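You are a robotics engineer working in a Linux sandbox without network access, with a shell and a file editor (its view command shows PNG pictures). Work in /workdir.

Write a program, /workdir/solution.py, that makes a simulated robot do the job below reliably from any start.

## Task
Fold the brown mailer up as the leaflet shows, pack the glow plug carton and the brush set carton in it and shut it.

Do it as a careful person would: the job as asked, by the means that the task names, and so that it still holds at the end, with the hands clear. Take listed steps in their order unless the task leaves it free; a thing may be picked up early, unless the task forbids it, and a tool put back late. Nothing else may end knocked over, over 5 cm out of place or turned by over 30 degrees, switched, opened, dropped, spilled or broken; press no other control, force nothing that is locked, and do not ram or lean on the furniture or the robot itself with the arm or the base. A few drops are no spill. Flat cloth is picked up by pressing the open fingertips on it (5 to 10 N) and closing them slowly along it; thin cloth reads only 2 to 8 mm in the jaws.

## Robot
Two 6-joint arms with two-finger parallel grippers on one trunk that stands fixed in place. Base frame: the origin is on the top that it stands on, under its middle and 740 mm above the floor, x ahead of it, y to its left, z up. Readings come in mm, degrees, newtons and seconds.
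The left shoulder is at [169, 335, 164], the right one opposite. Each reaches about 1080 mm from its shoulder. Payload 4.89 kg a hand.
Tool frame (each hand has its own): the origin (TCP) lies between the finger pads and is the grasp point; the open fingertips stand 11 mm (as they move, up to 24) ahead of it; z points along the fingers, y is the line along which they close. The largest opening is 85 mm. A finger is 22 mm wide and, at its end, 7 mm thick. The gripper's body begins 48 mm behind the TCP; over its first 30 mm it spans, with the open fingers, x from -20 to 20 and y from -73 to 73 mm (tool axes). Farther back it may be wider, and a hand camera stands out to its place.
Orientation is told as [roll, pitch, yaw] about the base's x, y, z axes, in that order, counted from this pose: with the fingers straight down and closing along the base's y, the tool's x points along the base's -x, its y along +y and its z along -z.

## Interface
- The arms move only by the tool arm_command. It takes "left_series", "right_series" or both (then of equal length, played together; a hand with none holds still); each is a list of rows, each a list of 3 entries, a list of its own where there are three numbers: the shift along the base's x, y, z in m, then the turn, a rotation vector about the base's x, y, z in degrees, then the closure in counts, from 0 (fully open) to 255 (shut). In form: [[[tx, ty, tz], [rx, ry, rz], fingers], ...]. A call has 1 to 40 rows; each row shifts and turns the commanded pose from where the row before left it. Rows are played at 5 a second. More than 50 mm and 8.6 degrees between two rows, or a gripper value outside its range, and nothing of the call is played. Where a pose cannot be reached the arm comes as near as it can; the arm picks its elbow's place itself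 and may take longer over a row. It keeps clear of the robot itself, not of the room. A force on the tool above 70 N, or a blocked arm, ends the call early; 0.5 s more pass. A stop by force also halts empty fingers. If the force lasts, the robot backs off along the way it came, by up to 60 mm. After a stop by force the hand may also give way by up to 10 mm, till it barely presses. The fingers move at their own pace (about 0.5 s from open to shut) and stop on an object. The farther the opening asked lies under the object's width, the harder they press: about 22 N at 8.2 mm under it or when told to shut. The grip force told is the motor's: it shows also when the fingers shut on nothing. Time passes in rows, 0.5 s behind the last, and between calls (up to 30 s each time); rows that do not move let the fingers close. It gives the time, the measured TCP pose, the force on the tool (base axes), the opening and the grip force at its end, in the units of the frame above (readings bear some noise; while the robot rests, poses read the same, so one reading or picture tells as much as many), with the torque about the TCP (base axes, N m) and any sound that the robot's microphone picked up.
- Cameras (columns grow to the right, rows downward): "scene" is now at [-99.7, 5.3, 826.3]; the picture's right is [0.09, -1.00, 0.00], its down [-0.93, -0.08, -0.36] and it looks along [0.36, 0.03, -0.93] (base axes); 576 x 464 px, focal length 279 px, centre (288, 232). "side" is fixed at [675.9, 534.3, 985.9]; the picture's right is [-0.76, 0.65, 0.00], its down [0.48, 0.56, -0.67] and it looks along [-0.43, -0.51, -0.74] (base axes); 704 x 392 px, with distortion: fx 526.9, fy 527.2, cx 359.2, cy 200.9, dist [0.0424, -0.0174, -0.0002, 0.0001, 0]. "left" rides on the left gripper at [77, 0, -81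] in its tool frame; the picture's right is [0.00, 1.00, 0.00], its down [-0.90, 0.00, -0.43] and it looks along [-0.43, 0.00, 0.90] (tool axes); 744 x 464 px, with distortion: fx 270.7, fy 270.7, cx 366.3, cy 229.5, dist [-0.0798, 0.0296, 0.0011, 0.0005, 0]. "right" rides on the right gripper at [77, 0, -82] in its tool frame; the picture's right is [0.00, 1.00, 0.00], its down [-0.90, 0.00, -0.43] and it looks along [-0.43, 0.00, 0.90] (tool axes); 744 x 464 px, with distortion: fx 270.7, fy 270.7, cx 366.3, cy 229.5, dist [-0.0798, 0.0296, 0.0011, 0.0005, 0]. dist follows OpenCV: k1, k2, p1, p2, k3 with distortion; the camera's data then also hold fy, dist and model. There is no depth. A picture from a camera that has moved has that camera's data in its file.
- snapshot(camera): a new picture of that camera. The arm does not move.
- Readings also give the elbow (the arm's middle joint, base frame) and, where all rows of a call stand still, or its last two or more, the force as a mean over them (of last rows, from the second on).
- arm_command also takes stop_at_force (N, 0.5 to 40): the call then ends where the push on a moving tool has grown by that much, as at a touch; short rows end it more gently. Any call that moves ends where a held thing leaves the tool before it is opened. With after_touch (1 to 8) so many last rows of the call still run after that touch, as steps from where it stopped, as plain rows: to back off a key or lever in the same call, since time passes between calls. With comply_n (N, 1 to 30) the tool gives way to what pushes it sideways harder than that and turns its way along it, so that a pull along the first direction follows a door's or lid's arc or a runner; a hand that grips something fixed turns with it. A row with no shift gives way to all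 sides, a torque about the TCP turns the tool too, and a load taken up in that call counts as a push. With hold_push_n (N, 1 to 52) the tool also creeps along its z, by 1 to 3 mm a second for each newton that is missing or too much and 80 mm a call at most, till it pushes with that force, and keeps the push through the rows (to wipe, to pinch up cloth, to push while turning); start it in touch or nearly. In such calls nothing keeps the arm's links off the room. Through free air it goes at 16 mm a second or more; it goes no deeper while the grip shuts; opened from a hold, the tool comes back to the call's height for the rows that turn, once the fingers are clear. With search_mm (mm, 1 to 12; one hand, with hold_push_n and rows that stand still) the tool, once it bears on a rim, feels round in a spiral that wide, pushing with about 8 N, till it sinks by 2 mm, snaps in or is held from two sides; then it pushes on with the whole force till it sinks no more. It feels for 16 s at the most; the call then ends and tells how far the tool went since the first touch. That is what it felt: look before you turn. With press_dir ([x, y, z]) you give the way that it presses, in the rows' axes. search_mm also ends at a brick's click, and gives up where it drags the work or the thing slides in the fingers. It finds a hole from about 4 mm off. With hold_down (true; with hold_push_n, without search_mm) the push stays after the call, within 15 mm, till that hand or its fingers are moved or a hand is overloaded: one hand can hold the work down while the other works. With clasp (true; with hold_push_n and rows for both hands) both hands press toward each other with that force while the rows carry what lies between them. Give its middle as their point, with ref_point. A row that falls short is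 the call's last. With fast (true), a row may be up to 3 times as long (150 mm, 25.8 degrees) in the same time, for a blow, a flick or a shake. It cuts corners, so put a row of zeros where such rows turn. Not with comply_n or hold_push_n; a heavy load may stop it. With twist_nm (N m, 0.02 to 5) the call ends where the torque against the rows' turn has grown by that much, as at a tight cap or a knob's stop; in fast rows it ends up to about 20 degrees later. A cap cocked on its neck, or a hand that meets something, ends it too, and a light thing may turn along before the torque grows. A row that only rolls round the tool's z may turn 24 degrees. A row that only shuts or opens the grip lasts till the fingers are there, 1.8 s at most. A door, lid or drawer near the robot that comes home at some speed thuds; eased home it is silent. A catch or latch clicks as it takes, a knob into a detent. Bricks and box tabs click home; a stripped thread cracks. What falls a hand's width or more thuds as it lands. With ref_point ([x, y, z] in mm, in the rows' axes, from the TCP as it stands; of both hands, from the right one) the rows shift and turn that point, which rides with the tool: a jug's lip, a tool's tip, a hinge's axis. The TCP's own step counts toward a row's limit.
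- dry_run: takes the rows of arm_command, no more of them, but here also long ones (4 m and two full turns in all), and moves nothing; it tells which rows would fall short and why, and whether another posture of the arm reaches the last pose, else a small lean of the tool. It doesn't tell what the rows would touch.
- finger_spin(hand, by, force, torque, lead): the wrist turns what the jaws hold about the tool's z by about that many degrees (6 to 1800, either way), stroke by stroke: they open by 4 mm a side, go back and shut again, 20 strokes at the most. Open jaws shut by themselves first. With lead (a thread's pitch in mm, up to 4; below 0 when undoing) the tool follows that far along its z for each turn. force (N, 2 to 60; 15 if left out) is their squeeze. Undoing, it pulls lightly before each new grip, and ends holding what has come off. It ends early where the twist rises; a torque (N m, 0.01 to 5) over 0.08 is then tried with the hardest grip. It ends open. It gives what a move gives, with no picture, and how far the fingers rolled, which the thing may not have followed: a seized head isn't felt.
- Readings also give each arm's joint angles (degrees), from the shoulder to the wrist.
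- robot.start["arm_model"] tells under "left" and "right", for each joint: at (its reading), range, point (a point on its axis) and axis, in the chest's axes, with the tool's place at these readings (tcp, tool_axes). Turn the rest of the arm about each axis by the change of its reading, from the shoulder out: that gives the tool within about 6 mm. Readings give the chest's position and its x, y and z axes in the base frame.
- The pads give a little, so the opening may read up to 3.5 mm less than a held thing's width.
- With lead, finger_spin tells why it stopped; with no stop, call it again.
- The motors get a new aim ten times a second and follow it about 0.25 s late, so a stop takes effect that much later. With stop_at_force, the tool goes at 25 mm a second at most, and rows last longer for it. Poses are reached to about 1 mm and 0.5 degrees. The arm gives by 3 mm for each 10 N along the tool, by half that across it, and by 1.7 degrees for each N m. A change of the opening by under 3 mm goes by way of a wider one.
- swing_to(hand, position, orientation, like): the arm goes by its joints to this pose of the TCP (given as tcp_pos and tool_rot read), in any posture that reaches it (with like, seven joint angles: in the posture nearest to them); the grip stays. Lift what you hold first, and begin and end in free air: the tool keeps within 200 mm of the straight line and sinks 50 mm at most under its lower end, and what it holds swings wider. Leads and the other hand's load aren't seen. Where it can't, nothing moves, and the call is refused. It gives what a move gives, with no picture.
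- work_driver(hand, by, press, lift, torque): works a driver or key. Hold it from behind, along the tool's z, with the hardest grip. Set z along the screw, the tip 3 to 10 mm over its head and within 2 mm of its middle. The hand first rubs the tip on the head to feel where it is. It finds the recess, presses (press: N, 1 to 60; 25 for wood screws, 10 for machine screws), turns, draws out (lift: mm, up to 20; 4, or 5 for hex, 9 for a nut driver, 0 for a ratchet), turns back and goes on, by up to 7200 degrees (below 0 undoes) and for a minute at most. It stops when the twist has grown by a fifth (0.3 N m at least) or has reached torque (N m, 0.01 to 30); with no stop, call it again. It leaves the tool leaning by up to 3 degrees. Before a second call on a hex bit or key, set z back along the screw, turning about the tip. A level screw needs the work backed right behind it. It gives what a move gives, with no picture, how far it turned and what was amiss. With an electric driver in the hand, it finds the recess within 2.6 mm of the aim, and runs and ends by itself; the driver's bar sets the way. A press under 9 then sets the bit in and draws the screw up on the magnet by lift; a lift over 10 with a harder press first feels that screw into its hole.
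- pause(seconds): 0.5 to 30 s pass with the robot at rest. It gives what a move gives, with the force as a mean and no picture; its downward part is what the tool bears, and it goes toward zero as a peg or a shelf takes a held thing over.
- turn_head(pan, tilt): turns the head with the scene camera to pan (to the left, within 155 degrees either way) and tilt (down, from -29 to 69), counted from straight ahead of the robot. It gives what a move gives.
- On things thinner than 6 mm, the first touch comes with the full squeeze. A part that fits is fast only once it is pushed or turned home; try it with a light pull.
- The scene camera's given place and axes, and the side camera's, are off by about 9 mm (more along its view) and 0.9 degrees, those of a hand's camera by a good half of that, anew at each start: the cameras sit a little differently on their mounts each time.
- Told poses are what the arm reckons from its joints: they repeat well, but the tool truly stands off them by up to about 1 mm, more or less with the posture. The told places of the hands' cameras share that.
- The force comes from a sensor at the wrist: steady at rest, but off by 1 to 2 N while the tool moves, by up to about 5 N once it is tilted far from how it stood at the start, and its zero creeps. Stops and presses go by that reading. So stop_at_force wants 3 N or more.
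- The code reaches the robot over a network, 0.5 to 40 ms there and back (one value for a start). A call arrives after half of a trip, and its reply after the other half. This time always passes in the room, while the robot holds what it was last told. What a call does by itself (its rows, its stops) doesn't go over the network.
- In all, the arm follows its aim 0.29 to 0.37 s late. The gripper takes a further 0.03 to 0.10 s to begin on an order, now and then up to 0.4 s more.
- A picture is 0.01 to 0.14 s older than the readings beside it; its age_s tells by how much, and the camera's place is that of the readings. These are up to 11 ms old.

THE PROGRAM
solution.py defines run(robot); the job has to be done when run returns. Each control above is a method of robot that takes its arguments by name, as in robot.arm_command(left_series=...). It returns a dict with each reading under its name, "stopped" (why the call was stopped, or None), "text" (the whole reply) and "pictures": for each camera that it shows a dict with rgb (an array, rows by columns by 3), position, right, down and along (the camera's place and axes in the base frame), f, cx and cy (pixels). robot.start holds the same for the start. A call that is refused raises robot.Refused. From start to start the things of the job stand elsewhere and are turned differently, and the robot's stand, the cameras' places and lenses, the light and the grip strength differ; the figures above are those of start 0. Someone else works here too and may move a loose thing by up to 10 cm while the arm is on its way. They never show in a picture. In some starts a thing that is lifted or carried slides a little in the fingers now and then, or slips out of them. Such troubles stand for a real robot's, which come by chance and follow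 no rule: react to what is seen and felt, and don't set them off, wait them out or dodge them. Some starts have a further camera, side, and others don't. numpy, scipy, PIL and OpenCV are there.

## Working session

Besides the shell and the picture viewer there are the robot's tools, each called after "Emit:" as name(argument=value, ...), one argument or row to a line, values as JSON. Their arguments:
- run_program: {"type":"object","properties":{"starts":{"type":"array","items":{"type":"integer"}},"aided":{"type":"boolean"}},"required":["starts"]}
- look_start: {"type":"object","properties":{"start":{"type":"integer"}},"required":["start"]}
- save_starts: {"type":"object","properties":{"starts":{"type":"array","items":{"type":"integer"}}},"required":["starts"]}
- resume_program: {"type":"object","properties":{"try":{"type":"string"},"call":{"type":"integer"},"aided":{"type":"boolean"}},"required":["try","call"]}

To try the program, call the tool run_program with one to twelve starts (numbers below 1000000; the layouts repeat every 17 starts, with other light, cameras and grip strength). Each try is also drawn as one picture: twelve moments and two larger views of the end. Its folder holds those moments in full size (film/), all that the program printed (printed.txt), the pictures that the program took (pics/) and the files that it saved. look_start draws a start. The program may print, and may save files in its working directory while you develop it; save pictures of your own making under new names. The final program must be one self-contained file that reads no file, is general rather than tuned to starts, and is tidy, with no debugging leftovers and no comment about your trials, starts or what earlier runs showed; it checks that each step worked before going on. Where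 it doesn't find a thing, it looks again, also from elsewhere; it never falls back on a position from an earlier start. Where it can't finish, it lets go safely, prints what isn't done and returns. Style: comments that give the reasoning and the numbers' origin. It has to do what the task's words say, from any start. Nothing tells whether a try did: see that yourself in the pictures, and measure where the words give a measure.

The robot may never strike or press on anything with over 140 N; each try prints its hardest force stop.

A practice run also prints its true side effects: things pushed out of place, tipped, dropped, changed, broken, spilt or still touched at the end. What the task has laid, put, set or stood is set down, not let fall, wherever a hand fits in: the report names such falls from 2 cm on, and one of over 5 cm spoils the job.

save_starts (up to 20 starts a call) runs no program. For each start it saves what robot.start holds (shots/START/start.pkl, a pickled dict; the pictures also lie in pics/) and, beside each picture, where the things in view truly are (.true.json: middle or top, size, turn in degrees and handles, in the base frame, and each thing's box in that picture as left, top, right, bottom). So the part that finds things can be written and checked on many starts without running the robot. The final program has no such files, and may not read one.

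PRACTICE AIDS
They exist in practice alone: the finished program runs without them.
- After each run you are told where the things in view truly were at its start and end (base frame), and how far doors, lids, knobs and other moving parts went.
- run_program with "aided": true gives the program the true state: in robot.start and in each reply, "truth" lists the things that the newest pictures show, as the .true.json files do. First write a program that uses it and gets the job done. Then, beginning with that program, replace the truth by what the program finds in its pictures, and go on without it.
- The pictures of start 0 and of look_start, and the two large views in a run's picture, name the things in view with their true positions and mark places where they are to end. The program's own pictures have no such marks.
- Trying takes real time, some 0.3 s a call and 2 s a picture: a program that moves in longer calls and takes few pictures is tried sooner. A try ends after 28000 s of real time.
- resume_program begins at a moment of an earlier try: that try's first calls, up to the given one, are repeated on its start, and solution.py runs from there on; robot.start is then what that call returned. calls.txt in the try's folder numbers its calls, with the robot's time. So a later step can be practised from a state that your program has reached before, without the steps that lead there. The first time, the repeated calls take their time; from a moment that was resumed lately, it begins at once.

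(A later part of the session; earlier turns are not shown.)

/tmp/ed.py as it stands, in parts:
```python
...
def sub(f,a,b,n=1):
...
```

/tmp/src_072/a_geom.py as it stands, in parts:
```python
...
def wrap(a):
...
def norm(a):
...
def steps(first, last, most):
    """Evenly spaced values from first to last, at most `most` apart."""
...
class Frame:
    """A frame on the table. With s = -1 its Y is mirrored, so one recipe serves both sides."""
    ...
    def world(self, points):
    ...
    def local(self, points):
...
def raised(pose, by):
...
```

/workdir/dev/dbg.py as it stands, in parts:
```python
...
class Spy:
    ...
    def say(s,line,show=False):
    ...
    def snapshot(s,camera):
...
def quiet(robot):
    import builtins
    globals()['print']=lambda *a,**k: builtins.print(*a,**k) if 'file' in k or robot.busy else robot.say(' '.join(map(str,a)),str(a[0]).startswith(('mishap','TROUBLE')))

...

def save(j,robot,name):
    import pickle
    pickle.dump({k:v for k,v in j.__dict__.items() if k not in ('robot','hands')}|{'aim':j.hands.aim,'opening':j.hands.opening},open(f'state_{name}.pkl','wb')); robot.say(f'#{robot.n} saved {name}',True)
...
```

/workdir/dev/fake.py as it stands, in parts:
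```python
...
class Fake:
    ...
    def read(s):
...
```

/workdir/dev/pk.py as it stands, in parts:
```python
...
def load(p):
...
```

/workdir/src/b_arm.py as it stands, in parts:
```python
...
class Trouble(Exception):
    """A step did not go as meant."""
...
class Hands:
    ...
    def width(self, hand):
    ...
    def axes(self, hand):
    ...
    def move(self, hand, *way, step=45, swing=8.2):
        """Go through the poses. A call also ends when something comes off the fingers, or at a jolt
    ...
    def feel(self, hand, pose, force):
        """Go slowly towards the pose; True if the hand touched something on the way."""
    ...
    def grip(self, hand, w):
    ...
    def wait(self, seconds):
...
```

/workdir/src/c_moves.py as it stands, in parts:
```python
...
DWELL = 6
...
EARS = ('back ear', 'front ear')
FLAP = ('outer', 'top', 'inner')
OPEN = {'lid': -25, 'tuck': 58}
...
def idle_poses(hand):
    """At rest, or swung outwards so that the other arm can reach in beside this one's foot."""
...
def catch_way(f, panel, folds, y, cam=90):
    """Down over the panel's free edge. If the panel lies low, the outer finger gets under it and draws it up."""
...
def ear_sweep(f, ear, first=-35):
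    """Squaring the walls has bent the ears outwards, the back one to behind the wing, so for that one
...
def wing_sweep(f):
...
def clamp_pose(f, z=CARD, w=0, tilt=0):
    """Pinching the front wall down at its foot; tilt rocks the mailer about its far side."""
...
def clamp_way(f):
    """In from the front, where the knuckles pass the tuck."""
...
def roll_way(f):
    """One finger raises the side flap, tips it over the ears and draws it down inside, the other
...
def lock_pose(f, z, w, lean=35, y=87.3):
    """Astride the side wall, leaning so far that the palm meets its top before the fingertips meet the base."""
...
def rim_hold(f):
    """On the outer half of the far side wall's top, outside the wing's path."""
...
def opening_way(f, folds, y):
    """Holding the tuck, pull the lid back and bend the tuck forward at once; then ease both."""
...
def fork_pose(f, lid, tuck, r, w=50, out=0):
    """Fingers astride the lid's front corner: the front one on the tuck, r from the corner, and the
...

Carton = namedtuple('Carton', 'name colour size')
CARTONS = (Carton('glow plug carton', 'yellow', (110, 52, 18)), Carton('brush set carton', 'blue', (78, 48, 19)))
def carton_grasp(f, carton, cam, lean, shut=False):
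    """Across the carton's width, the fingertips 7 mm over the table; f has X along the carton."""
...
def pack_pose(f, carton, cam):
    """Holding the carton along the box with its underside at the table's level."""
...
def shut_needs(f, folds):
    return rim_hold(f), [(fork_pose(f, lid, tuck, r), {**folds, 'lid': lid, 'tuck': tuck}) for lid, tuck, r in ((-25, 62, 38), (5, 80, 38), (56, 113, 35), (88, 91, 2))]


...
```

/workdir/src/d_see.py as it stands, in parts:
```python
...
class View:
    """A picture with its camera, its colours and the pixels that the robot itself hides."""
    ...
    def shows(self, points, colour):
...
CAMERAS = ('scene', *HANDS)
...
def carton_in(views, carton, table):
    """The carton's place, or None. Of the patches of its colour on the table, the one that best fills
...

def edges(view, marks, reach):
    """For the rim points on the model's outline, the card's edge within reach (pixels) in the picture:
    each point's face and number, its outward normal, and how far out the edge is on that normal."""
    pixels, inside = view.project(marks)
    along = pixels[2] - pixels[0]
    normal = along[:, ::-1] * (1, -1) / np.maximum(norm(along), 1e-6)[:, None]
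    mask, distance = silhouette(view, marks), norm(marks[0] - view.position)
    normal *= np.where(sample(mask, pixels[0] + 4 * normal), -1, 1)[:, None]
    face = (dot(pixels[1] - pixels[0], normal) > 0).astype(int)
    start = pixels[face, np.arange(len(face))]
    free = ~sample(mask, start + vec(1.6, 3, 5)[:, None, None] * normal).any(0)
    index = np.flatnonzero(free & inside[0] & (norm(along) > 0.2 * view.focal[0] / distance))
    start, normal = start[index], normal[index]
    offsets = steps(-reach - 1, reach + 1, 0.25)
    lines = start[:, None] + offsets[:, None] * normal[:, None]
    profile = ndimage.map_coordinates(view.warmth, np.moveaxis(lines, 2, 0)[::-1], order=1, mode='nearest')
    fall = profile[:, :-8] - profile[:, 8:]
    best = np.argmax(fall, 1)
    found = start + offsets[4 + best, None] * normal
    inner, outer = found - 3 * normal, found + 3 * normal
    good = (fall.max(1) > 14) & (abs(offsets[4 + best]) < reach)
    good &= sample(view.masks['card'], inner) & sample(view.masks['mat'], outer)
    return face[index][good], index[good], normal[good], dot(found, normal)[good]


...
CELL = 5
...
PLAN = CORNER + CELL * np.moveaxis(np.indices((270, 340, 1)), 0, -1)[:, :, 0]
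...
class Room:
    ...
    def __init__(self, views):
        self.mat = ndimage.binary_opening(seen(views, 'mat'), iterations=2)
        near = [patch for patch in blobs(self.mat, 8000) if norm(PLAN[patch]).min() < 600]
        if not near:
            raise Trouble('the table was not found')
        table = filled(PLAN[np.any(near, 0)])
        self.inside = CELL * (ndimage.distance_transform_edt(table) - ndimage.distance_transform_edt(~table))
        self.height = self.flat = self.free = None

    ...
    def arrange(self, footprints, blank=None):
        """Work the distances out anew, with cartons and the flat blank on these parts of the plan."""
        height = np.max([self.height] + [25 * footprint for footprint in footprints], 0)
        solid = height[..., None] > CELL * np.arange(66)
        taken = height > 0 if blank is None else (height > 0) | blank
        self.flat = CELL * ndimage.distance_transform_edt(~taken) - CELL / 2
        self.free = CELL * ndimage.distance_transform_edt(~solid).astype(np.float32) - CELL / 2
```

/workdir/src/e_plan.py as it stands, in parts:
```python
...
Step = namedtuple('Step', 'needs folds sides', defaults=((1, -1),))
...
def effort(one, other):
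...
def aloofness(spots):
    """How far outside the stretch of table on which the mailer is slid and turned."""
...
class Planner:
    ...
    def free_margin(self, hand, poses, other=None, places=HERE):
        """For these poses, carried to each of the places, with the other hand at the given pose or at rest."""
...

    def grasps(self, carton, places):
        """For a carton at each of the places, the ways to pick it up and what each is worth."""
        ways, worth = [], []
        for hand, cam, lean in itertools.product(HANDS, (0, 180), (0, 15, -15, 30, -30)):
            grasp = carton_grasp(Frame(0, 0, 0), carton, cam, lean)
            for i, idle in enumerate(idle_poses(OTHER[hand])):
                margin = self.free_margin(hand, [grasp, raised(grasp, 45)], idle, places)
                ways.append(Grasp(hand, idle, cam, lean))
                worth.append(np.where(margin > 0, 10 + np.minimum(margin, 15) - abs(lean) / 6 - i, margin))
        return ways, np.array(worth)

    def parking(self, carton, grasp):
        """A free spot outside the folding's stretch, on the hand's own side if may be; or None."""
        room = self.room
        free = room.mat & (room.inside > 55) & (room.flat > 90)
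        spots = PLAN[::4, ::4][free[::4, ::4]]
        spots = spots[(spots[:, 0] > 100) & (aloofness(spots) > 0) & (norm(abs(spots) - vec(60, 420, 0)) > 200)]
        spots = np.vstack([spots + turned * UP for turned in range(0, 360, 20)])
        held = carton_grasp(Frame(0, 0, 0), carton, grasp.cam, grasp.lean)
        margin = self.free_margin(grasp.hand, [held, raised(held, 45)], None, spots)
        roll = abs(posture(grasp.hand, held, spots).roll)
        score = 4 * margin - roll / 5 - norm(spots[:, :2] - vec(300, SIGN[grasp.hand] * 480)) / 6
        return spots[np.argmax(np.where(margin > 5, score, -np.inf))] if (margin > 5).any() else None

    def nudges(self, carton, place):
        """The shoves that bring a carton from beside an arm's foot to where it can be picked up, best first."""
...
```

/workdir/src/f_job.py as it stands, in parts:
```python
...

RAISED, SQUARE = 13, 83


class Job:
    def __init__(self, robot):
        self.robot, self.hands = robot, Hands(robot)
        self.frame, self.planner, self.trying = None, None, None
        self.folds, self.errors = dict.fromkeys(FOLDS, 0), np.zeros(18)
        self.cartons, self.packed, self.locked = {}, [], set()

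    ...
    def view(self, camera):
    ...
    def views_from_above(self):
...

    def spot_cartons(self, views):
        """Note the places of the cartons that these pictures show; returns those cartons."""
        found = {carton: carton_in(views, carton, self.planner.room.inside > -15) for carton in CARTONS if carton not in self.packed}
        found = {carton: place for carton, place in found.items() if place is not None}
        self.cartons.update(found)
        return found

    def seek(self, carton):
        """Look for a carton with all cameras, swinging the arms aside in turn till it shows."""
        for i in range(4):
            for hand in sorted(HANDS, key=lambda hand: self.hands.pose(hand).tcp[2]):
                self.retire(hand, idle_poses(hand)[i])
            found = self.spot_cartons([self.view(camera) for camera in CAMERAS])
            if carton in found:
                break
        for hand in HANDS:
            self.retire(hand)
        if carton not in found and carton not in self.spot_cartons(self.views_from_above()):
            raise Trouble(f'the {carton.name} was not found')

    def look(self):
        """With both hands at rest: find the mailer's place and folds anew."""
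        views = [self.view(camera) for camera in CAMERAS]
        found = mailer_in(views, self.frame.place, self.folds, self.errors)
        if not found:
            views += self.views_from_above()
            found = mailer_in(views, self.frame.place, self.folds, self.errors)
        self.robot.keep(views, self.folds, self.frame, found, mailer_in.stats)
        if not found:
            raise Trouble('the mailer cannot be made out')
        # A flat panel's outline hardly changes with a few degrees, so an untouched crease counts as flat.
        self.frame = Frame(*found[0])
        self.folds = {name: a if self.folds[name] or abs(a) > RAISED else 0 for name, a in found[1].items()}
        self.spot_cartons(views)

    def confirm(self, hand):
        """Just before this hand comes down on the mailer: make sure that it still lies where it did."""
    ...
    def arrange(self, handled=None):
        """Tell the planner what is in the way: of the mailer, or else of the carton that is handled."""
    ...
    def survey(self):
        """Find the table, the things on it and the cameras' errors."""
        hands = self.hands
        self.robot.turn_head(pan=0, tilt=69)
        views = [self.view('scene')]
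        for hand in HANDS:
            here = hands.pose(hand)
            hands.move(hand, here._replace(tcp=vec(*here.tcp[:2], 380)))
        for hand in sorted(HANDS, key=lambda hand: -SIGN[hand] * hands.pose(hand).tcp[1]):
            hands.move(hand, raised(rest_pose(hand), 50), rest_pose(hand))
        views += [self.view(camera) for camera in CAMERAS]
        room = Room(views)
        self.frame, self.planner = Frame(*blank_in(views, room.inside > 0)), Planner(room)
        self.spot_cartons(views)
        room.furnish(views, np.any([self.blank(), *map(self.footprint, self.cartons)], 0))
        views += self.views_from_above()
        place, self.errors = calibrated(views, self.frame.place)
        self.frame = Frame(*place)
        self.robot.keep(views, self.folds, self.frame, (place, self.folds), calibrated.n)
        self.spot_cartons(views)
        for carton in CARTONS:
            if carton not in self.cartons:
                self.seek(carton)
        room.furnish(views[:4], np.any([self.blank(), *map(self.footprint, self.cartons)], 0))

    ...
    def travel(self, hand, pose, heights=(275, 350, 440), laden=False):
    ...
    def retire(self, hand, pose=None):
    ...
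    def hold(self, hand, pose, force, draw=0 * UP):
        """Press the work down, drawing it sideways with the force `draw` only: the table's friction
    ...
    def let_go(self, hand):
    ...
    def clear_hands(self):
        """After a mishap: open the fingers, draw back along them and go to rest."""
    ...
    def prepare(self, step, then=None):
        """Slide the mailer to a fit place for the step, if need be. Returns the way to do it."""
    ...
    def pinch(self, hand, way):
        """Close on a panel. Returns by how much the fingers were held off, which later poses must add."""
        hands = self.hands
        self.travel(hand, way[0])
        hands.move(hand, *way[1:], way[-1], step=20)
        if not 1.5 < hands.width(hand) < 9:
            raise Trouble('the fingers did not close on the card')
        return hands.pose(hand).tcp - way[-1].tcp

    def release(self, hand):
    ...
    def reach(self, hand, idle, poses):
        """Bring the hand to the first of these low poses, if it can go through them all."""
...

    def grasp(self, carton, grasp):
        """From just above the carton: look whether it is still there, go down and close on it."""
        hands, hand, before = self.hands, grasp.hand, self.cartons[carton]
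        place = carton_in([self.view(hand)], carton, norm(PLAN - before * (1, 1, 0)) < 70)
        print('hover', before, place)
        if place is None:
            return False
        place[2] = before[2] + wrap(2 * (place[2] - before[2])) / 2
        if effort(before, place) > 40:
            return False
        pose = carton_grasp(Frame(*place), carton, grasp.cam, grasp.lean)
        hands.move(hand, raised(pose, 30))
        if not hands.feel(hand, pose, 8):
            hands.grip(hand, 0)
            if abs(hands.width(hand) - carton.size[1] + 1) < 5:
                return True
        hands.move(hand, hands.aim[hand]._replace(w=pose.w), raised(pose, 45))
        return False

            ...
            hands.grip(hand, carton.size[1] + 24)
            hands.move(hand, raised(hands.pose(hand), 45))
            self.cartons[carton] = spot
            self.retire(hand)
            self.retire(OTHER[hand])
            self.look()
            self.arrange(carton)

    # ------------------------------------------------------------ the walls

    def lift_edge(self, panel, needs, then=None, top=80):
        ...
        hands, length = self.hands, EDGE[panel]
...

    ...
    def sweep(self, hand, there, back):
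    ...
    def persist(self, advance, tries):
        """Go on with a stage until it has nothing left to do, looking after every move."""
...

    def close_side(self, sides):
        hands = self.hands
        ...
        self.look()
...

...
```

View /workdir/pics/t.png

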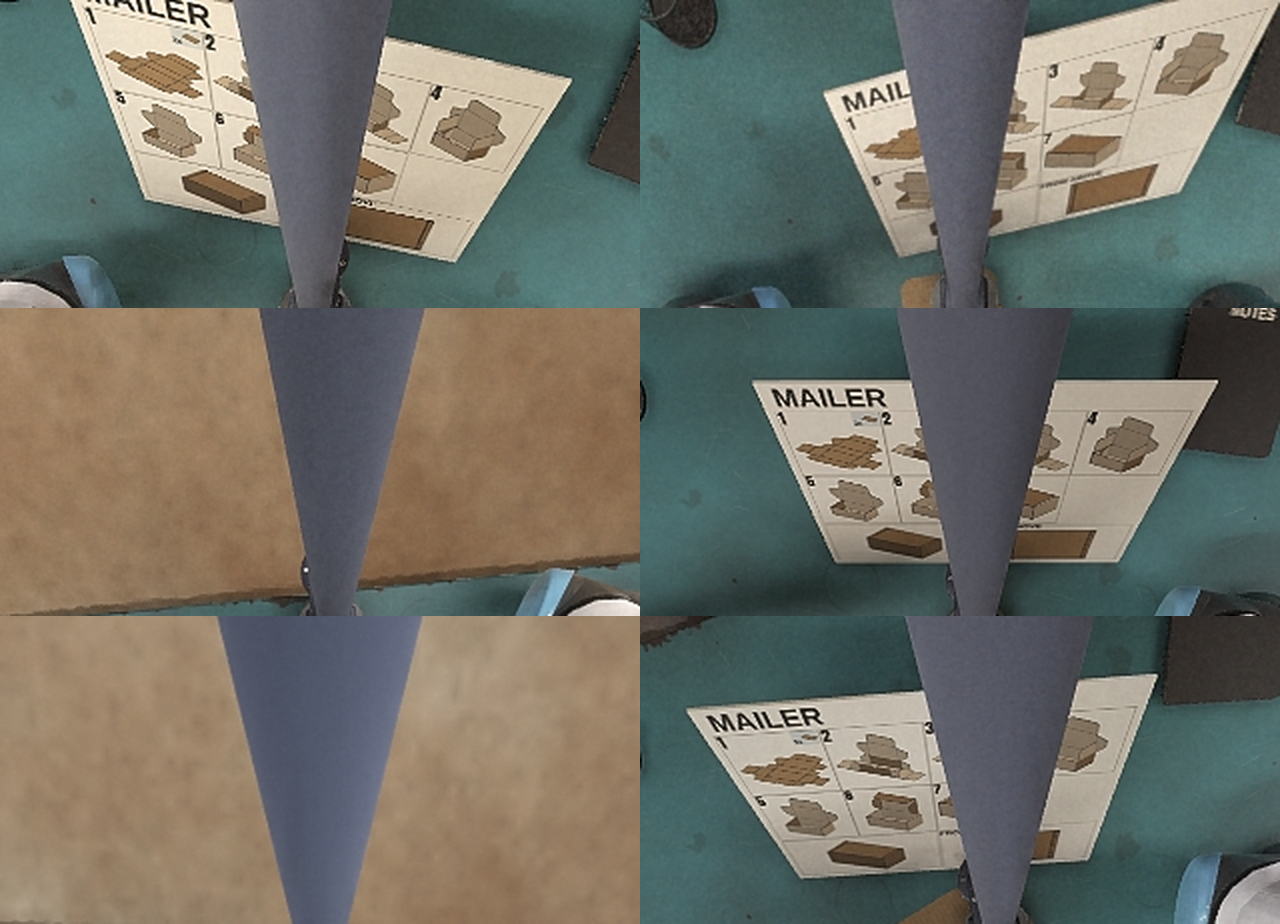

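```bash
cd /workdir; cp -r src /tmp/src_078; cat > /tmp/e1.py <<'E'
import sys; sys.path.insert(0,'/tmp')
from ed import sub
C='/workdir/src/c_moves.py'; J='/workdir/src/f_job.py'; D='/workdir/src/d_see.py'
sub(C,'''Carton = namedtuple(''','''# Lid angle, tuck angle and r on the way to shut. The tuck's end passes the front wall's top at a lid
# angle of 58, and clears it by 10 mm if it is bent to 115 then; after that it slides down past the finger.
SHUTTING = np.array([(-15, 72, 38), (5, 80, 38), (25, 88, 38), (42, 100, 38), (50, 112, 37), (56, 117, 35),
                     (62, 115, 30), (70, 106, 24), (80, 97, 12), (88, 91, 2), (91, 90, 0)])


def shutting_way(f, folds):
    """From wherever the lid rests. At the end the fingers draw it forward, which jams the tuck against the front wall."""
    lid = min(folds['lid'], 75)
    corners = [(lid, folds['tuck'], np.interp(lid, SHUTTING[:, 0], SHUTTING[:, 2])), *SHUTTING[SHUTTING[:, 0] > lid + 8]]
    first = fork_pose(f, *corners[0])
    way = [fork_pose(f, *c) for a, b in zip(corners, corners[1:]) for c in np.linspace(a, b, 4)[1:]]
    return [raised(first, 60), raised(first, 10), *way, way[-1]._replace(tcp=way[-1].tcp - 3 * f.axes[:, 0])]


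Carton = namedtuple(''')
sub(C,'''[(fork_pose(f, lid, tuck, r), {**folds, 'lid': lid, 'tuck': tuck}) for lid, tuck, r in ((-25, 62, 38), (5, 80, 38), (56, 113, 35), (88, 91, 2))]''',
 '''[(fork_pose(f, lid, tuck, r), {**folds, 'lid': lid, 'tuck': tuck}) for lid, tuck, r in [(-25, 62, 38), *SHUTTING[1::4]]]''')
sub(D,'''def edges(view, marks, reach):''','''def in_box(view, f, carton):
    """Whether the box holds a patch of the carton's colour as large as a tenth of its top."""
    floor = f.world([(x, y, 30) for x in steps(-44, 44, 4) for y in steps(-76, 76, 4)])
    in_box.share = 16 * view.shows(floor, carton.colour).sum() / (carton.size[0] * carton.size[1])  # dev
    return 16 * view.shows(floor, carton.colour).sum() > carton.size[0] * carton.size[1] / 10


def edges(view, marks, reach):''')
sub(D,'''        solid = height[..., None] > CELL * np.arange(66)
        taken = height > 0 if blank is None else (height > 0) | blank
        self.flat = CELL * ndimage.distance_transform_edt(~taken) - CELL / 2
        self.free = CELL * ndimage.distance_transform_edt(~solid).astype(np.float32) - CELL / 2''',
'''        taken = height > 0 if blank is None else (height > 0) | blank
        self.flat = CELL * ndimage.distance_transform_edt(~taken) - CELL / 2
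        if not np.array_equal(height, self.arranged):
            solid = height[..., None] > CELL * np.arange(66)
            self.free = CELL * ndimage.distance_transform_edt(~solid).astype(np.float32) - CELL / 2
        self.arranged = height''')
sub(D,"self.height = self.flat = self.free = None","self.height = self.arranged = self.flat = self.free = None")

sub(J,"self.cartons, self.packed, self.locked = {}, [], set()","self.cartons, self.packed, self.locked, self.winged = {}, [], set(), set()")
sub(J,'''    def spot_cartons(self, views):
        """Note the places of the cartons that these pictures show; returns those cartons."""
        found = {carton: carton_in(views, carton, self.planner.room.inside > -15) for carton in CARTONS if carton not in self.packed}
        found = {carton: place for carton, place in found.items() if place is not None}
        self.cartons.update(found)
        return found
''','''    def spot_cartons(self, views, doubt=0):
        """Note the places of the cartons that these pictures show, unless they are within doubt of the known ones."""
        for carton in CARTONS:
            place = None if carton in self.packed else carton_in(views, carton, self.planner.room.inside > -15)
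            if place is not None and (carton not in self.cartons or norm((place - self.cartons[carton])[:2]) >= doubt):
                self.cartons[carton] = place
''')
sub(J,'''        """Look for a carton with all cameras, swinging the arms aside in turn till it shows."""
        for i in range(4):
            for hand in sorted(HANDS, key=lambda hand: self.hands.pose(hand).tcp[2]):
                self.retire(hand, idle_poses(hand)[i])
            found = self.spot_cartons([self.view(camera) for camera in CAMERAS])
            if carton in found:
                break
        for hand in HANDS:
            self.retire(hand)
        if carton not in found and carton not in self.spot_cartons(self.views_from_above()):
            raise Trouble(f'the {carton.name} was not found')
''','''        """If a carton's place is not known, look with all cameras, swinging the arms aside in turn till it shows."""
        if carton in self.cartons:
            return self.cartons[carton]
        for i in range(4):
            for hand in sorted(HANDS, key=lambda hand: self.hands.pose(hand).tcp[2]):
                self.retire(hand, idle_poses(hand)[i])
            self.spot_cartons([self.view(camera) for camera in CAMERAS], FAR_DOUBT)
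            if carton in self.cartons:
                break
        for hand in HANDS:
            self.retire(hand)
        if carton not in self.cartons:
            self.spot_cartons(self.views_from_above(), FAR_DOUBT)
        if carton not in self.cartons:
            raise Trouble(f'the {carton.name} was not found')
        return self.cartons[carton]
''')
sub(J,"RAISED, SQUARE = 13, 83\n","""RAISED, SQUARE = 13, 83
# From the hands' rest, a half-hidden carton is placed up to this many mm wrong.
FAR_DOUBT = 40
""")
sub(J,'''in found[1].items()}
        self.spot_cartons(views)
''','''in found[1].items()}
        self.spot_cartons(views, FAR_DOUBT)
        self.arrange()
''')
sub(J,'''        for carton in CARTONS:
            if carton not in self.cartons:
                self.seek(carton)
        room.furnish''','''        for carton in CARTONS:
            self.seek(carton)
        room.furnish''')
s=open(J).read()
a=s.index('    def grasp(self, carton, grasp):'); b=s.index('    # ------------------------------------------------------------ the walls')
s=s[:a]+'''    def holds(self, hand, carton):
        return abs(self.hands.width(hand) - carton.size[1] + 1) < 5

    def grasp(self, carton, grasp):
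        """From just above the carton: look whether it is still there, go down and close on it."""
        hands, hand, before = self.hands, grasp.hand, self.cartons.pop(carton)
        place = carton_in([self.view(hand)], carton, norm(PLAN - before * (1, 1, 0)) < 70)
        print('hover', before, place)  # dev
        if place is None:
            return False
        place[2] = before[2] + wrap(2 * (place[2] - before[2])) / 2
        self.cartons[carton] = place
        if effort(before, place) > 40:
            return False
        pose = carton_grasp(Frame(*place), carton, grasp.cam, grasp.lean)
        hands.move(hand, raised(pose, 30))
        if not hands.feel(hand, pose, 8):
            hands.grip(hand, 0)
            if self.holds(hand, carton):
                return True
        hands.move(hand, hands.aim[hand]._replace(w=pose.w), raised(pose, 45))
        return False

    def pick(self, carton, suits):
        """Close on the carton with a grasp that suits, first shoving it to where that can be done."""
        for _ in range(6):
            place = self.seek(carton)
            self.arrange(carton)
            grasps, worth = self.planner.grasps(carton, place[None])
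            fit = (grasps[i] for i in np.argsort(-worth[:, 0]) if worth[i, 0] > 0 and suits(grasps[i]))
            for grasp in itertools.islice(fit, 3):
                pose = carton_grasp(Frame(*place), carton, grasp.cam, grasp.lean)
                print('grasp', carton.name, place, grasp.hand, grasp.idle.tcp, grasp[2:], worth.max())  # dev
                if self.reach(grasp.hand, grasp.idle, [raised(pose, 45), pose]):
                    if self.grasp(carton, grasp):
                        return grasp
                    break
            else:
                hand, _, poses = next((nudge for nudge in self.planner.nudges(carton, place)[:5] if self.reach(*nudge)), (None,) * 3)
                if not hand:
                    break
                print('nudge', carton.name, place, hand, poses[2].tcp - poses[1].tcp)  # dev
                del self.cartons[carton]
                self.hands.move(hand, *poses[1:], step=15)
        raise Trouble(f'the {carton.name} could not be picked up')

    @contextlib.contextmanager
    def carrying(self, carton, grasp):
        """Lift the carton; if anything then goes wrong while it is in the hand, put it back."""
        origin = self.cartons.pop(carton)
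        try:
            self.hands.move(grasp.hand, raised(self.hands.aim[grasp.hand], 30))
            self.check_load(grasp.hand, carton)
            yield
        except Trouble:
            if self.holds(grasp.hand, carton):
                self.set_down(carton, grasp, origin)
            raise

    def check_load(self, hand, carton):
        if not self.holds(hand, carton):
            raise Trouble(f'the {carton.name} slipped out of the fingers')

    def set_down(self, carton, grasp, spot):
        """It may have slid in the fingers, so the last part goes by touch."""
        hands, hand = self.hands, grasp.hand
        down = carton_grasp(Frame(*spot), carton, grasp.cam, grasp.lean, shut=True)
        self.travel(hand, raised(down, 30), (0, 130, 275), laden=True)
        self.check_load(hand, carton)
        hands.feel(hand, raised(down, 0.5), 8)
        hands.grip(hand, carton.size[1] + 24)
        hands.move(hand, raised(hands.pose(hand), 45))
        self.cartons[carton] = spot

    def next_parking(self):
        """Put a carton out of the blank's way, where it is easily picked up again; False if both lie so."""
        for carton in CARTONS:
            place = self.seek(carton)
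            self.arrange(carton)
            if aloofness(place) < 0 or self.planner.grasps(carton, place[None], (0,))[1].max() < 10:
                grasp = self.pick(carton, lambda grasp: self.planner.parking(carton, grasp) is not None)
                with self.carrying(carton, grasp):
                    self.set_down(carton, grasp, self.planner.parking(carton, grasp))
                self.retire(grasp.hand)
                self.retire(OTHER[grasp.hand])
                return True
        self.arrange()
        return False

'''+s[b:]
a=s.index('    def close_side(self, sides):')
s=s[:a]+'''    def next_side(self):
        """Fold a side's ears, wall and wing while the other hand clamps the front wall; False if both are done."""
        hands = self.hands
        sides = tuple(s for s in (1, -1) if s not in self.winged)
        if not sides:
            return False
        hand, f, _ = self.prepare(Step(side_needs, None, sides))
        holder, way = OTHER[hand], clamp_way(f)
        self.travel(holder, way[0])
        self.confirm(holder)
        hands.move(holder, *way[1:], step=25)
        hands.grip(holder, 0)
        self.check_pinch(holder)
        hands.move(holder, clamp_pose(f, 8), clamp_pose(f, -2), step=4)
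        if f.s not in self.locked:
            for ear in EARS:
                if self.folds[ear, f.s] < SQUARE:
                    self.sweep(hand, *ear_sweep(f, ear, self.folds[ear, f.s]))
                self.folds[ear, f.s] = 90
            self.roll(hand, f)
        self.sweep(hand, *wing_sweep(f))
        self.folds['wing', f.s] = 88
        self.winged.add(f.s)
        self.retire(hand)
        hands.move(holder, clamp_pose(f, 8), *way[::-1], step=25)
        self.retire(holder)
        return True

    def roll(self, hand, f):
        """Roll the side wall over the ears till its two tabs click into the base."""
        hands, holder = self.hands, OTHER[hand]
        enter, rise, tip, home = roll_way(f)
        hands.move(holder, clamp_pose(f, 8), clamp_pose(f, 8, 0, 8), step=4, swing=2)
        self.robot.snapshot(camera='scene')  # dev
        self.travel(hand, enter[0])
        hands.move(hand, *enter[1:], step=20)
        hands.move(holder, clamp_pose(f, 8), clamp_pose(f, -4), step=4, swing=2)
        hands.move(hand, *rise, step=20)
        hands.move(hand, *tip, step=10)
        self.folds.update({(name, f.s): a for name, a in zip(FLAP, (80, 65, 40))})
        self.robot.snapshot(camera='scene')  # dev
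        hands.heard = ''
        hands.move(hand, *home[:3], step=10, swing=5)
        hands.move(hand, *home[3:], step=1.5)
        self.robot.snapshot(camera='scene')  # dev
        for z, step in ((12, 4), (6, 2), (1, 2)):
            hands.move(hand, lock_pose(f, z, 0), step=step)
        print('clicks', hands.heard.count('click'))  # dev
        hands.move(hand, lock_pose(f, 16, 0), lock_pose(f, 16, 30), lock_pose(f, 45, 30, 15), lock_pose(f, 100, 30, 6))
        if hands.heard.count('click') < 2:
            raise Trouble('the side wall did not click home')
        self.folds.update({(name, f.s): 90 for name in FLAP})
        self.locked.add(f.s)

    # ------------------------------------------------------------ packing and shutting

    def open_lid(self):
        """Bend the lid back and the tuck forward, out of the packing hand's way; False if they stand so."""
        hands = self.hands
        if self.folds['lid'] < -12 and self.folds['tuck'] > 40:
            return False
        hand, f, (y,) = self.prepare(Step(open_needs, None), Step(shut_needs, {**self.folds, **OPEN}))
        self.hold(OTHER[hand], rim_hold(f), 22)
        self.pinch(hand, catch_way(f, 'tuck', self.folds, y))
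        there, back = opening_way(f, self.folds, y)
        hands.move(hand, *there, step=15)
        hands.wait(DWELL)
        hands.move(hand, *back, step=15)
        self.release(hand)
        self.folds.update(OPEN)
        self.retire(hand)
        self.let_go(OTHER[hand])
        return True

    def next_packing(self):
        """Lay a carton in the box, the larger one first; False if both are in."""
        hands, f = self.hands, self.frame
        carton = next((carton for carton in CARTONS if carton not in self.packed), None)
        if not carton:
            return False
        if (abs(f.local(self.seek(carton))[:2]) < (45, 75)).all():
            self.packed.append(carton)
            del self.cartons[carton]
            return True

        def best_pose(hand):
            poses = [pack_pose(f, carton, cam) for cam in (90, -90)]
            return max((self.planner.free_margin(hand, [pose, raised(pose, 95)])[0], i, pose) for i, pose in enumerate(poses))[::2]
        grasp = self.pick(carton, lambda grasp: grasp.lean == 0 and best_pose(grasp.hand)[0] > 0)
        hand, pose = grasp.hand, best_pose(grasp.hand)[1]
        over, loose = raised(pose, 90), carton.size[1] + 7
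        with self.carrying(carton, grasp):
            self.retire(OTHER[hand])
            self.travel(hand, over._replace(tcp=over.tcp - 45 * f.axes[:, 0]), (over.tcp[2], 275), laden=True)
            self.confirm(hand)
            hands.move(hand, over, raised(pose, 45), step=20)
            # Down till the carton lies on something or the knuckles meet the walls, 12 mm short of the floor.
            hands.feel(hand, raised(pose, CARD), 5)
            self.check_load(hand, carton)
        hands.grip(hand, loose)
        hands.move(hand, over._replace(w=loose), step=20)
        if not in_box(self.view(hand), f, carton):
            raise Trouble(f'the {carton.name} is not seen in the box')
        print('in box', in_box.share)  # dev
        self.packed.append(carton)
        self.retire(hand)
        return True

    def shut_lid(self):
        """Guide the tuck in behind the front wall and press the lid home; False if it stays shut."""
        hands = self.hands
        if self.folds['lid'] + self.folds['back'] >= 173:
            return False
        hand, f, _ = self.prepare(Step(shut_needs, None))
        self.hold(OTHER[hand], rim_hold(f), 22)
        way = shutting_way(f, self.folds)
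        self.travel(hand, way[0])
        hands.move(hand, *way[1:], step=10)
        hands.wait(DWELL)
        hands.move(hand, raised(way[-1], 40), step=8)
        self.folds.update(back=89, lid=90, tuck=90)
        self.retire(hand)
        self.let_go(OTHER[hand])
        return True


def run(robot):
    job = Job(robot)
    stages = [('clearing the cartons out of the way', job.next_parking, 7),
              ('raising the front and back walls', job.next_wall, 12),
              ('folding the sides', job.next_side, 7),
              ('opening the lid', job.open_lid, 4),
              ('packing the cartons', job.next_packing, 8),
              ('shutting the lid', job.shut_lid, 5)]
    try:
        job.survey()
        while stages:
            job.persist(*stages[0][1:])
            stages.pop(0)
        print('The mailer is folded, packed and shut.')
    except (Trouble, robot.Refused) as trouble:
        job.clear_hands()
        print(f'Stopped because {trouble}. Not done: {", ".join(stage[0] for stage in stages)}.')
'''
open(J,'w').write(s)
sub(J,'''        if not 1.5 < hands.width(hand) < 9:
            raise Trouble('the fingers did not close on the card')
        return hands.pose(hand).tcp - way[-1].tcp
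''','''        self.check_pinch(hand)
        return hands.pose(hand).tcp - way[-1].tcp

    def check_pinch(self, hand):
        if not 1.5 < self.hands.width(hand) < 9:
            raise Trouble('the fingers did not close on the card')
''')
P='/workdir/src/e_plan.py'
sub(P,'''    def grasps(self, carton, places):''','''    def grasps(self, carton, places, leans=(0, 15, -15, 30, -30)):''')
sub(P,"(0, 180), (0, 15, -15, 30, -30)):","(0, 180), leans):")
sub(P,'''        margin = self.free_margin(grasp.hand, [held, raised(held, 45)], None, spots)
''','''        upright = carton_grasp(Frame(0, 0, 0), carton, grasp.cam, 0)
        margin = self.free_margin(grasp.hand, [held, raised(held, 45), upright], None, spots)
''')
E
cat /tmp/ed.py; python3 /tmp/e1.py; grep -n "print(\|snapshot(camera='scene')\|\.keep(\|\.stats\|calibrated\.n\|self\.picture" src/*.py | grep -v "# dev"; grep -n "w[0-9.]* " runs/075_start0/log.txt | sed -n 1,12p | cut -c1-140
```

```text
import sys
def sub(f,a,b,n=1):
    p='/workdir/src/'+f; s=open(p).read()
    assert s.count(a)>=1,(f,a[:60],'missing')
    assert n==0 or s.count(a)==n,(f,a[:60],s.count(a))
    open(p,'w').write(s.replace(a,b))
src/d_see.py:24:        self.picture, self.links, self.rgb = picture, links, rgb
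src/d_see.py:218:    calibrated.n = edge_count
src/d_see.py:243:        mailer_in.stats = edge_count, (covered < 0).sum() / max(1, (covered > 0).sum())
src/f_job.py:56:        self.robot.keep(views, self.folds, self.frame, found, mailer_in.stats)
src/f_job.py:70:    def footprint(self, carton):
src/f_job.py:80:        self.planner.room.arrange([self.footprint(carton) for carton in self.cartons if carton != handled],
src/f_job.py:101:        self.robot.keep(views, self.folds, self.frame, (place, self.folds), calibrated.n)
src/f_job.py:176:        print(step.needs.__name__, way, self.frame.place)
src/f_job.py:197:        print('slide', grip, np.array(places).round().tolist())
src/f_job.py:224:        print('hover', before, place)
src/f_job.py:249:                print('grasp', carton.name, place, grasp.hand, grasp.idle.tcp, grasp[2:], worth.max())
src/f_job.py:258:                print('nudge', carton.name, place, hand, poses[2].tcp - poses[1].tcp)
src/f_job.py:270:            print('park', spot)
src/f_job.py:321:        self.robot.snapshot(camera='scene')
src/f_job.py:360:            print('push', hand, self.frame.local(way[2].tcp), way[3].tcp - way[2].tcp)
src/f_job.py:393:                print('mishap:', trouble)
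src/f_job.py:427:        self.robot.snapshot(camera='scene')
src/f_job.py:433:        self.robot.snapshot(camera='scene')
src/f_job.py:437:        self.robot.snapshot(camera='scene')
src/f_job.py:440:        print('clicks', hands.heard.count('click'))
src/f_job.py:443:            self.robot.snapshot(camera='scene')
src/f_job.py:456:        self.robot.snapshot(camera='scene')
src/f_job.py:477:        print('touch', hands.feel(hand, raised(pose, floor), 5))
src/f_job.py:478:        self.robot.snapshot(camera='scene')
3:#2 417s l17 tip[-92.   50.8 129.8] F[ 0.2 -0.8  1.9] w32.0 oF[-0.1 -1.7 -1. ] el118 j7 28 
4:#3 419s l7 tip[-55.2  51.2   7.9] F[ 0.4 -0.2  1. ] w32.0 oF[-0.4 -0.6 -1.2] el130 j7 24 
5:#4 420s l1 tip[-55.2  51.2   7.2] F[ 0.3 -0.5  0.8] w2.8 oF[-0.9 -0.7 -1.1] el130 j7 24 
6:#5 422s l4 tip[-55.1  50.7   6.2] F[ 2.4  4.2 23. ] w2.8 oF[-0.7 -1.1 -0.8] el130 j7 24 
8:#7 427s r21 tip[  97.8 -165.    68.1] F[ 1.3 -1.3 -2.3] w0.0 oF[ 2.4  3.2 22.2] el86 j7 -57 
9:#8 428s r2 tip[  98.1 -107.7   28.6] F[ 0.9 -1.9 -2.3] w0.0 oF[ 2.6  2.6 22.3] el93 j7 -54 
10:#9 432s r17 tip[ 22.8 -55.5  27.4] F[-1.1 -1.1 -1.7] w0.0 oF[ 1.1  3.  22.5] el128 j7 -47 
13:#12 440s r7 tip[  -0.1 -155.9   76.7] F[ 0.2 -1.1 -1.5] w0.0 oF[ 0.9  1.7 21.4] el119 j7 -60 
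15:#14 443s r12 tip[-108.9 -133.    90.4] F[-1.3 -1.2 -0.2] w0.0 oF[ 0.7  2.2 20.8] el132 j7 -54 
16:#15 444s r2 tip[-100.2 -103.3   27. ] F[-0.6 -1.2 -1. ] w0.0 oF[ 0.5  1.3 20.3] el138 j7 -50 
17:#16 448s r17 tip[-22.5 -56.2  27.1] F[ 0.9 -1.  -1.1] w0.0 oF[ 0.8  1.3 20.4] el131 j7 -36 
20:#19 457s r7 tip[ -28.8 -138.1   90.4] F[-0.9 -0.7 -0.6] w0.0 oF[ 0.7  1.  19.4] el123 j7 -46 Traceback (most recent call last):
  File "/tmp/e1.py", line 4, in <module>
    sub(C,'''Carton = namedtuple(''','''# Lid angle, tuck angle and r on the way to shut. The tuck's end passes the front wall's top at a lid
    ~~~^^^^^^^^^^^^^^^^^^^^^^^^^^^^^^^^^^^^^^^^^^^^^^^^^^^^^^^^^^^^^^^^^^^^^^^^^^^^^^^^^^^^^^^^^^^^^^^^^^^^^^^^^^^^^^^^^^^^^^^^^^^^^^^^^^^^^^
    # angle of 58, and clears it by 10 mm if it is bent to 115 then; after that it slides down past the finger.
    ^^^^^^^^^^^^^^^^^^^^^^^^^^^^^^^^^^^^^^^^^^^^^^^^^^^^^^^^^^^^^^^^^^^^^^^^^^^^^^^^^^^^^^^^^^^^^^^^^^^^^^^^^^^
    ...<12 lines>...
    
    
    Carton = namedtuple(''')
    ^^^^^^^^^^^^^^^^^^^^^^^^
  File "/tmp/ed.py", line 3, in sub
    p='/workdir/src/'+f; s=open(p).read()
                           ~~~~^^^
FileNotFoundError: [Errno 2] No such file or directory: '/workdir/src//workdir/src/c_moves.py'
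```

```bash
cd /workdir; sed -i "s#p='/workdir/src/'+f;#p=f if f[0]=='/' else '/workdir/src/'+f;#" /tmp/ed.py; python3 /tmp/e1.py && python3 - <<'E'
import sys,re; sys.path.insert(0,'/tmp')
from ed import sub
J='f_job.py'; D='d_see.py'
for f in (J,D):
    p='/workdir/src/'+f; out=[]
    for l in open(p).read().split('\n'):
        if re.search(r"^\s+(print\((step|'slide|'push)|self\.robot\.snapshot\(camera='scene'\)|self\.robot\.keep\(|mailer_in\.stats|calibrated\.n|self\.picture)",l) and '# dev' not in l: l+='  # dev'
        out.append(l)
    open(p,'w').write('\n'.join(out))
sub(J,"print('mishap:', trouble)","print('Trying again:', trouble)")
s=open('/workdir/dev/dbg.py').read()
s=s.replace("startswith(('mishap','TROUBLE'))","startswith(('Trying again','TROUBLE','Stopped','The mailer'))")
a=s.index('def save(')
s=s[:a]+'''def save(j,robot,name,show=True):
    import pickle,copy
    d={k:v for k,v in j.__dict__.items() if k not in ('robot','hands')}|{'aim':j.hands.aim,'opening':j.hands.opening}
    d['planner']=copy.copy(j.planner); room=d['planner'].room=copy.copy(j.planner.room); room.free=room.arranged=room.flat=None; d['planner'].shapes={}
    import gzip
    pickle.dump(d,gzip.open(f'state_{name}.pkl','wb',1)); robot.say(f'#{robot.n} saved {name}',show)
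def restore(j,path):
    import pickle,gzip
    try: d=pickle.load(gzip.open(path,'rb'))
    except OSError: d=pickle.load(open(path,'rb'))
    j.hands.aim=d.pop('aim'); j.hands.opening=d.pop('opening'); j.__dict__.update(d); j.planner.room.arranged=None; j.arrange()

def dev_run(robot,state=None,first=0,n0=0):
    """the program's own run(), logged; with state: from that saved state and stage on"""
    robot=Spy(robot); quiet(robot); robot.n=n0; t0=time.time()
    look,persist,survey=Job.look,Job.persist,Job.survey
    def look2(j): look(j); save(j,robot,robot.n,False)
    count=[0]
    def persist2(j,advance,tries):
        count[0]+=1
        if count[0]>first: persist(j,advance,tries); robot.say(f'#{robot.n} {advance.__name__} done {time.time()-t0:.0f}s',advance.__name__ in ('next_wall','next_side','shut_lid'))
    def survey2(j):
        if state: restore(j,state)
        else: survey(j); save(j,robot,robot.n,False)
    Job.look,Job.persist,Job.survey=look2,persist2,survey2
    run(robot)
'''
open('/workdir/dev/dbg.py','w').write(s)
E
cat > dev/build.py <<'E'
"""src/*.py without the lines marked '# dev' -> solution.py"""
import glob
parts=['\n'.join(l for l in open(f).read().split('\n') if not l.endswith('# dev')).strip('\n') for f in sorted(glob.glob('/workdir/src/*.py'))]
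open('/workdir/solution.py','w').write('\n\n\n'.join(parts)+'\n')
E
cat > dev/full.py <<'E'
import sys; sys.path.insert(0,'/workdir/dev')
import dbg
def run(robot): dbg.dev_run(robot)
E
cat > /tmp/t.py <<'E'
import sys; sys.path.insert(0,'/workdir/dev')
from dbg import *
import json
from PIL import Image
f=Frame(270,-109,-22)
for n,c in (('431_left',0),('440_left',0),('445_left',0),('457_left',0)):
    pass
import os
names=sorted(x[:-4] for x in os.listdir('/workdir/runs/075_start0/pics') if x.endswith('png') and int(x[:3])>440 and 'scene' not in x)
for n in names:
    d=json.load(open(f'/workdir/runs/075_start0/pics/{n}.json')); d['rgb']=np.array(Image.open(f'/workdir/runs/075_start0/pics/{n}.png').convert('RGB'))
    if n==names[0]: print(d.keys())
    v=View(n.split('_')[1],d,[[],[],[]])
    r=[]
    for c in CARTONS: in_box(v,f,c); r.append(round(in_box.share,2))
    print(n,np.round(d['position']),r)
E
python3 /tmp/t.py; df -h /workdir | tail -1
```

```text
dict_keys(['position', 'right', 'down', 'along', 'f', 'cx', 'cy', 'fy', 'dist', 'model', 'age_s', 'rgb'])
441_right [ 415. -331.  447.] [np.float64(0.0), np.float64(0.0)]
445_left [366. 584. 154.] [np.float64(0.0), np.float64(0.0)]
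457_left [ 236. -178.  199.] [np.float64(0.85), np.float64(0.0)]
461_left [417. 332. 448.] [np.float64(0.78), np.float64(0.0)]
462_right [ 415. -330.  447.] [np.float64(0.08), np.float64(0.0)]
466_right [ 308. -484.  154.] [np.float64(0.0), np.float64(0.0)]
478_right [ 238. -181.  199.] [np.float64(0.08), np.float64(0.76)]
482_left [417. 331. 448.] [np.float64(0.0), np.float64(0.44)]
483_right [ 415. -332.  446.] [np.float64(0.04), np.float64(0.09)]
/dev/vda        252G  3.6G   78G   5% /
```

```bash
cd /workdir; python3 dev/build.py; python3 -m pyflakes solution.py 2>&1 | head; python3 -c "import solution"; cp dev/full.py solution.py
```

```text
python3.13: No module named pyflakes
```

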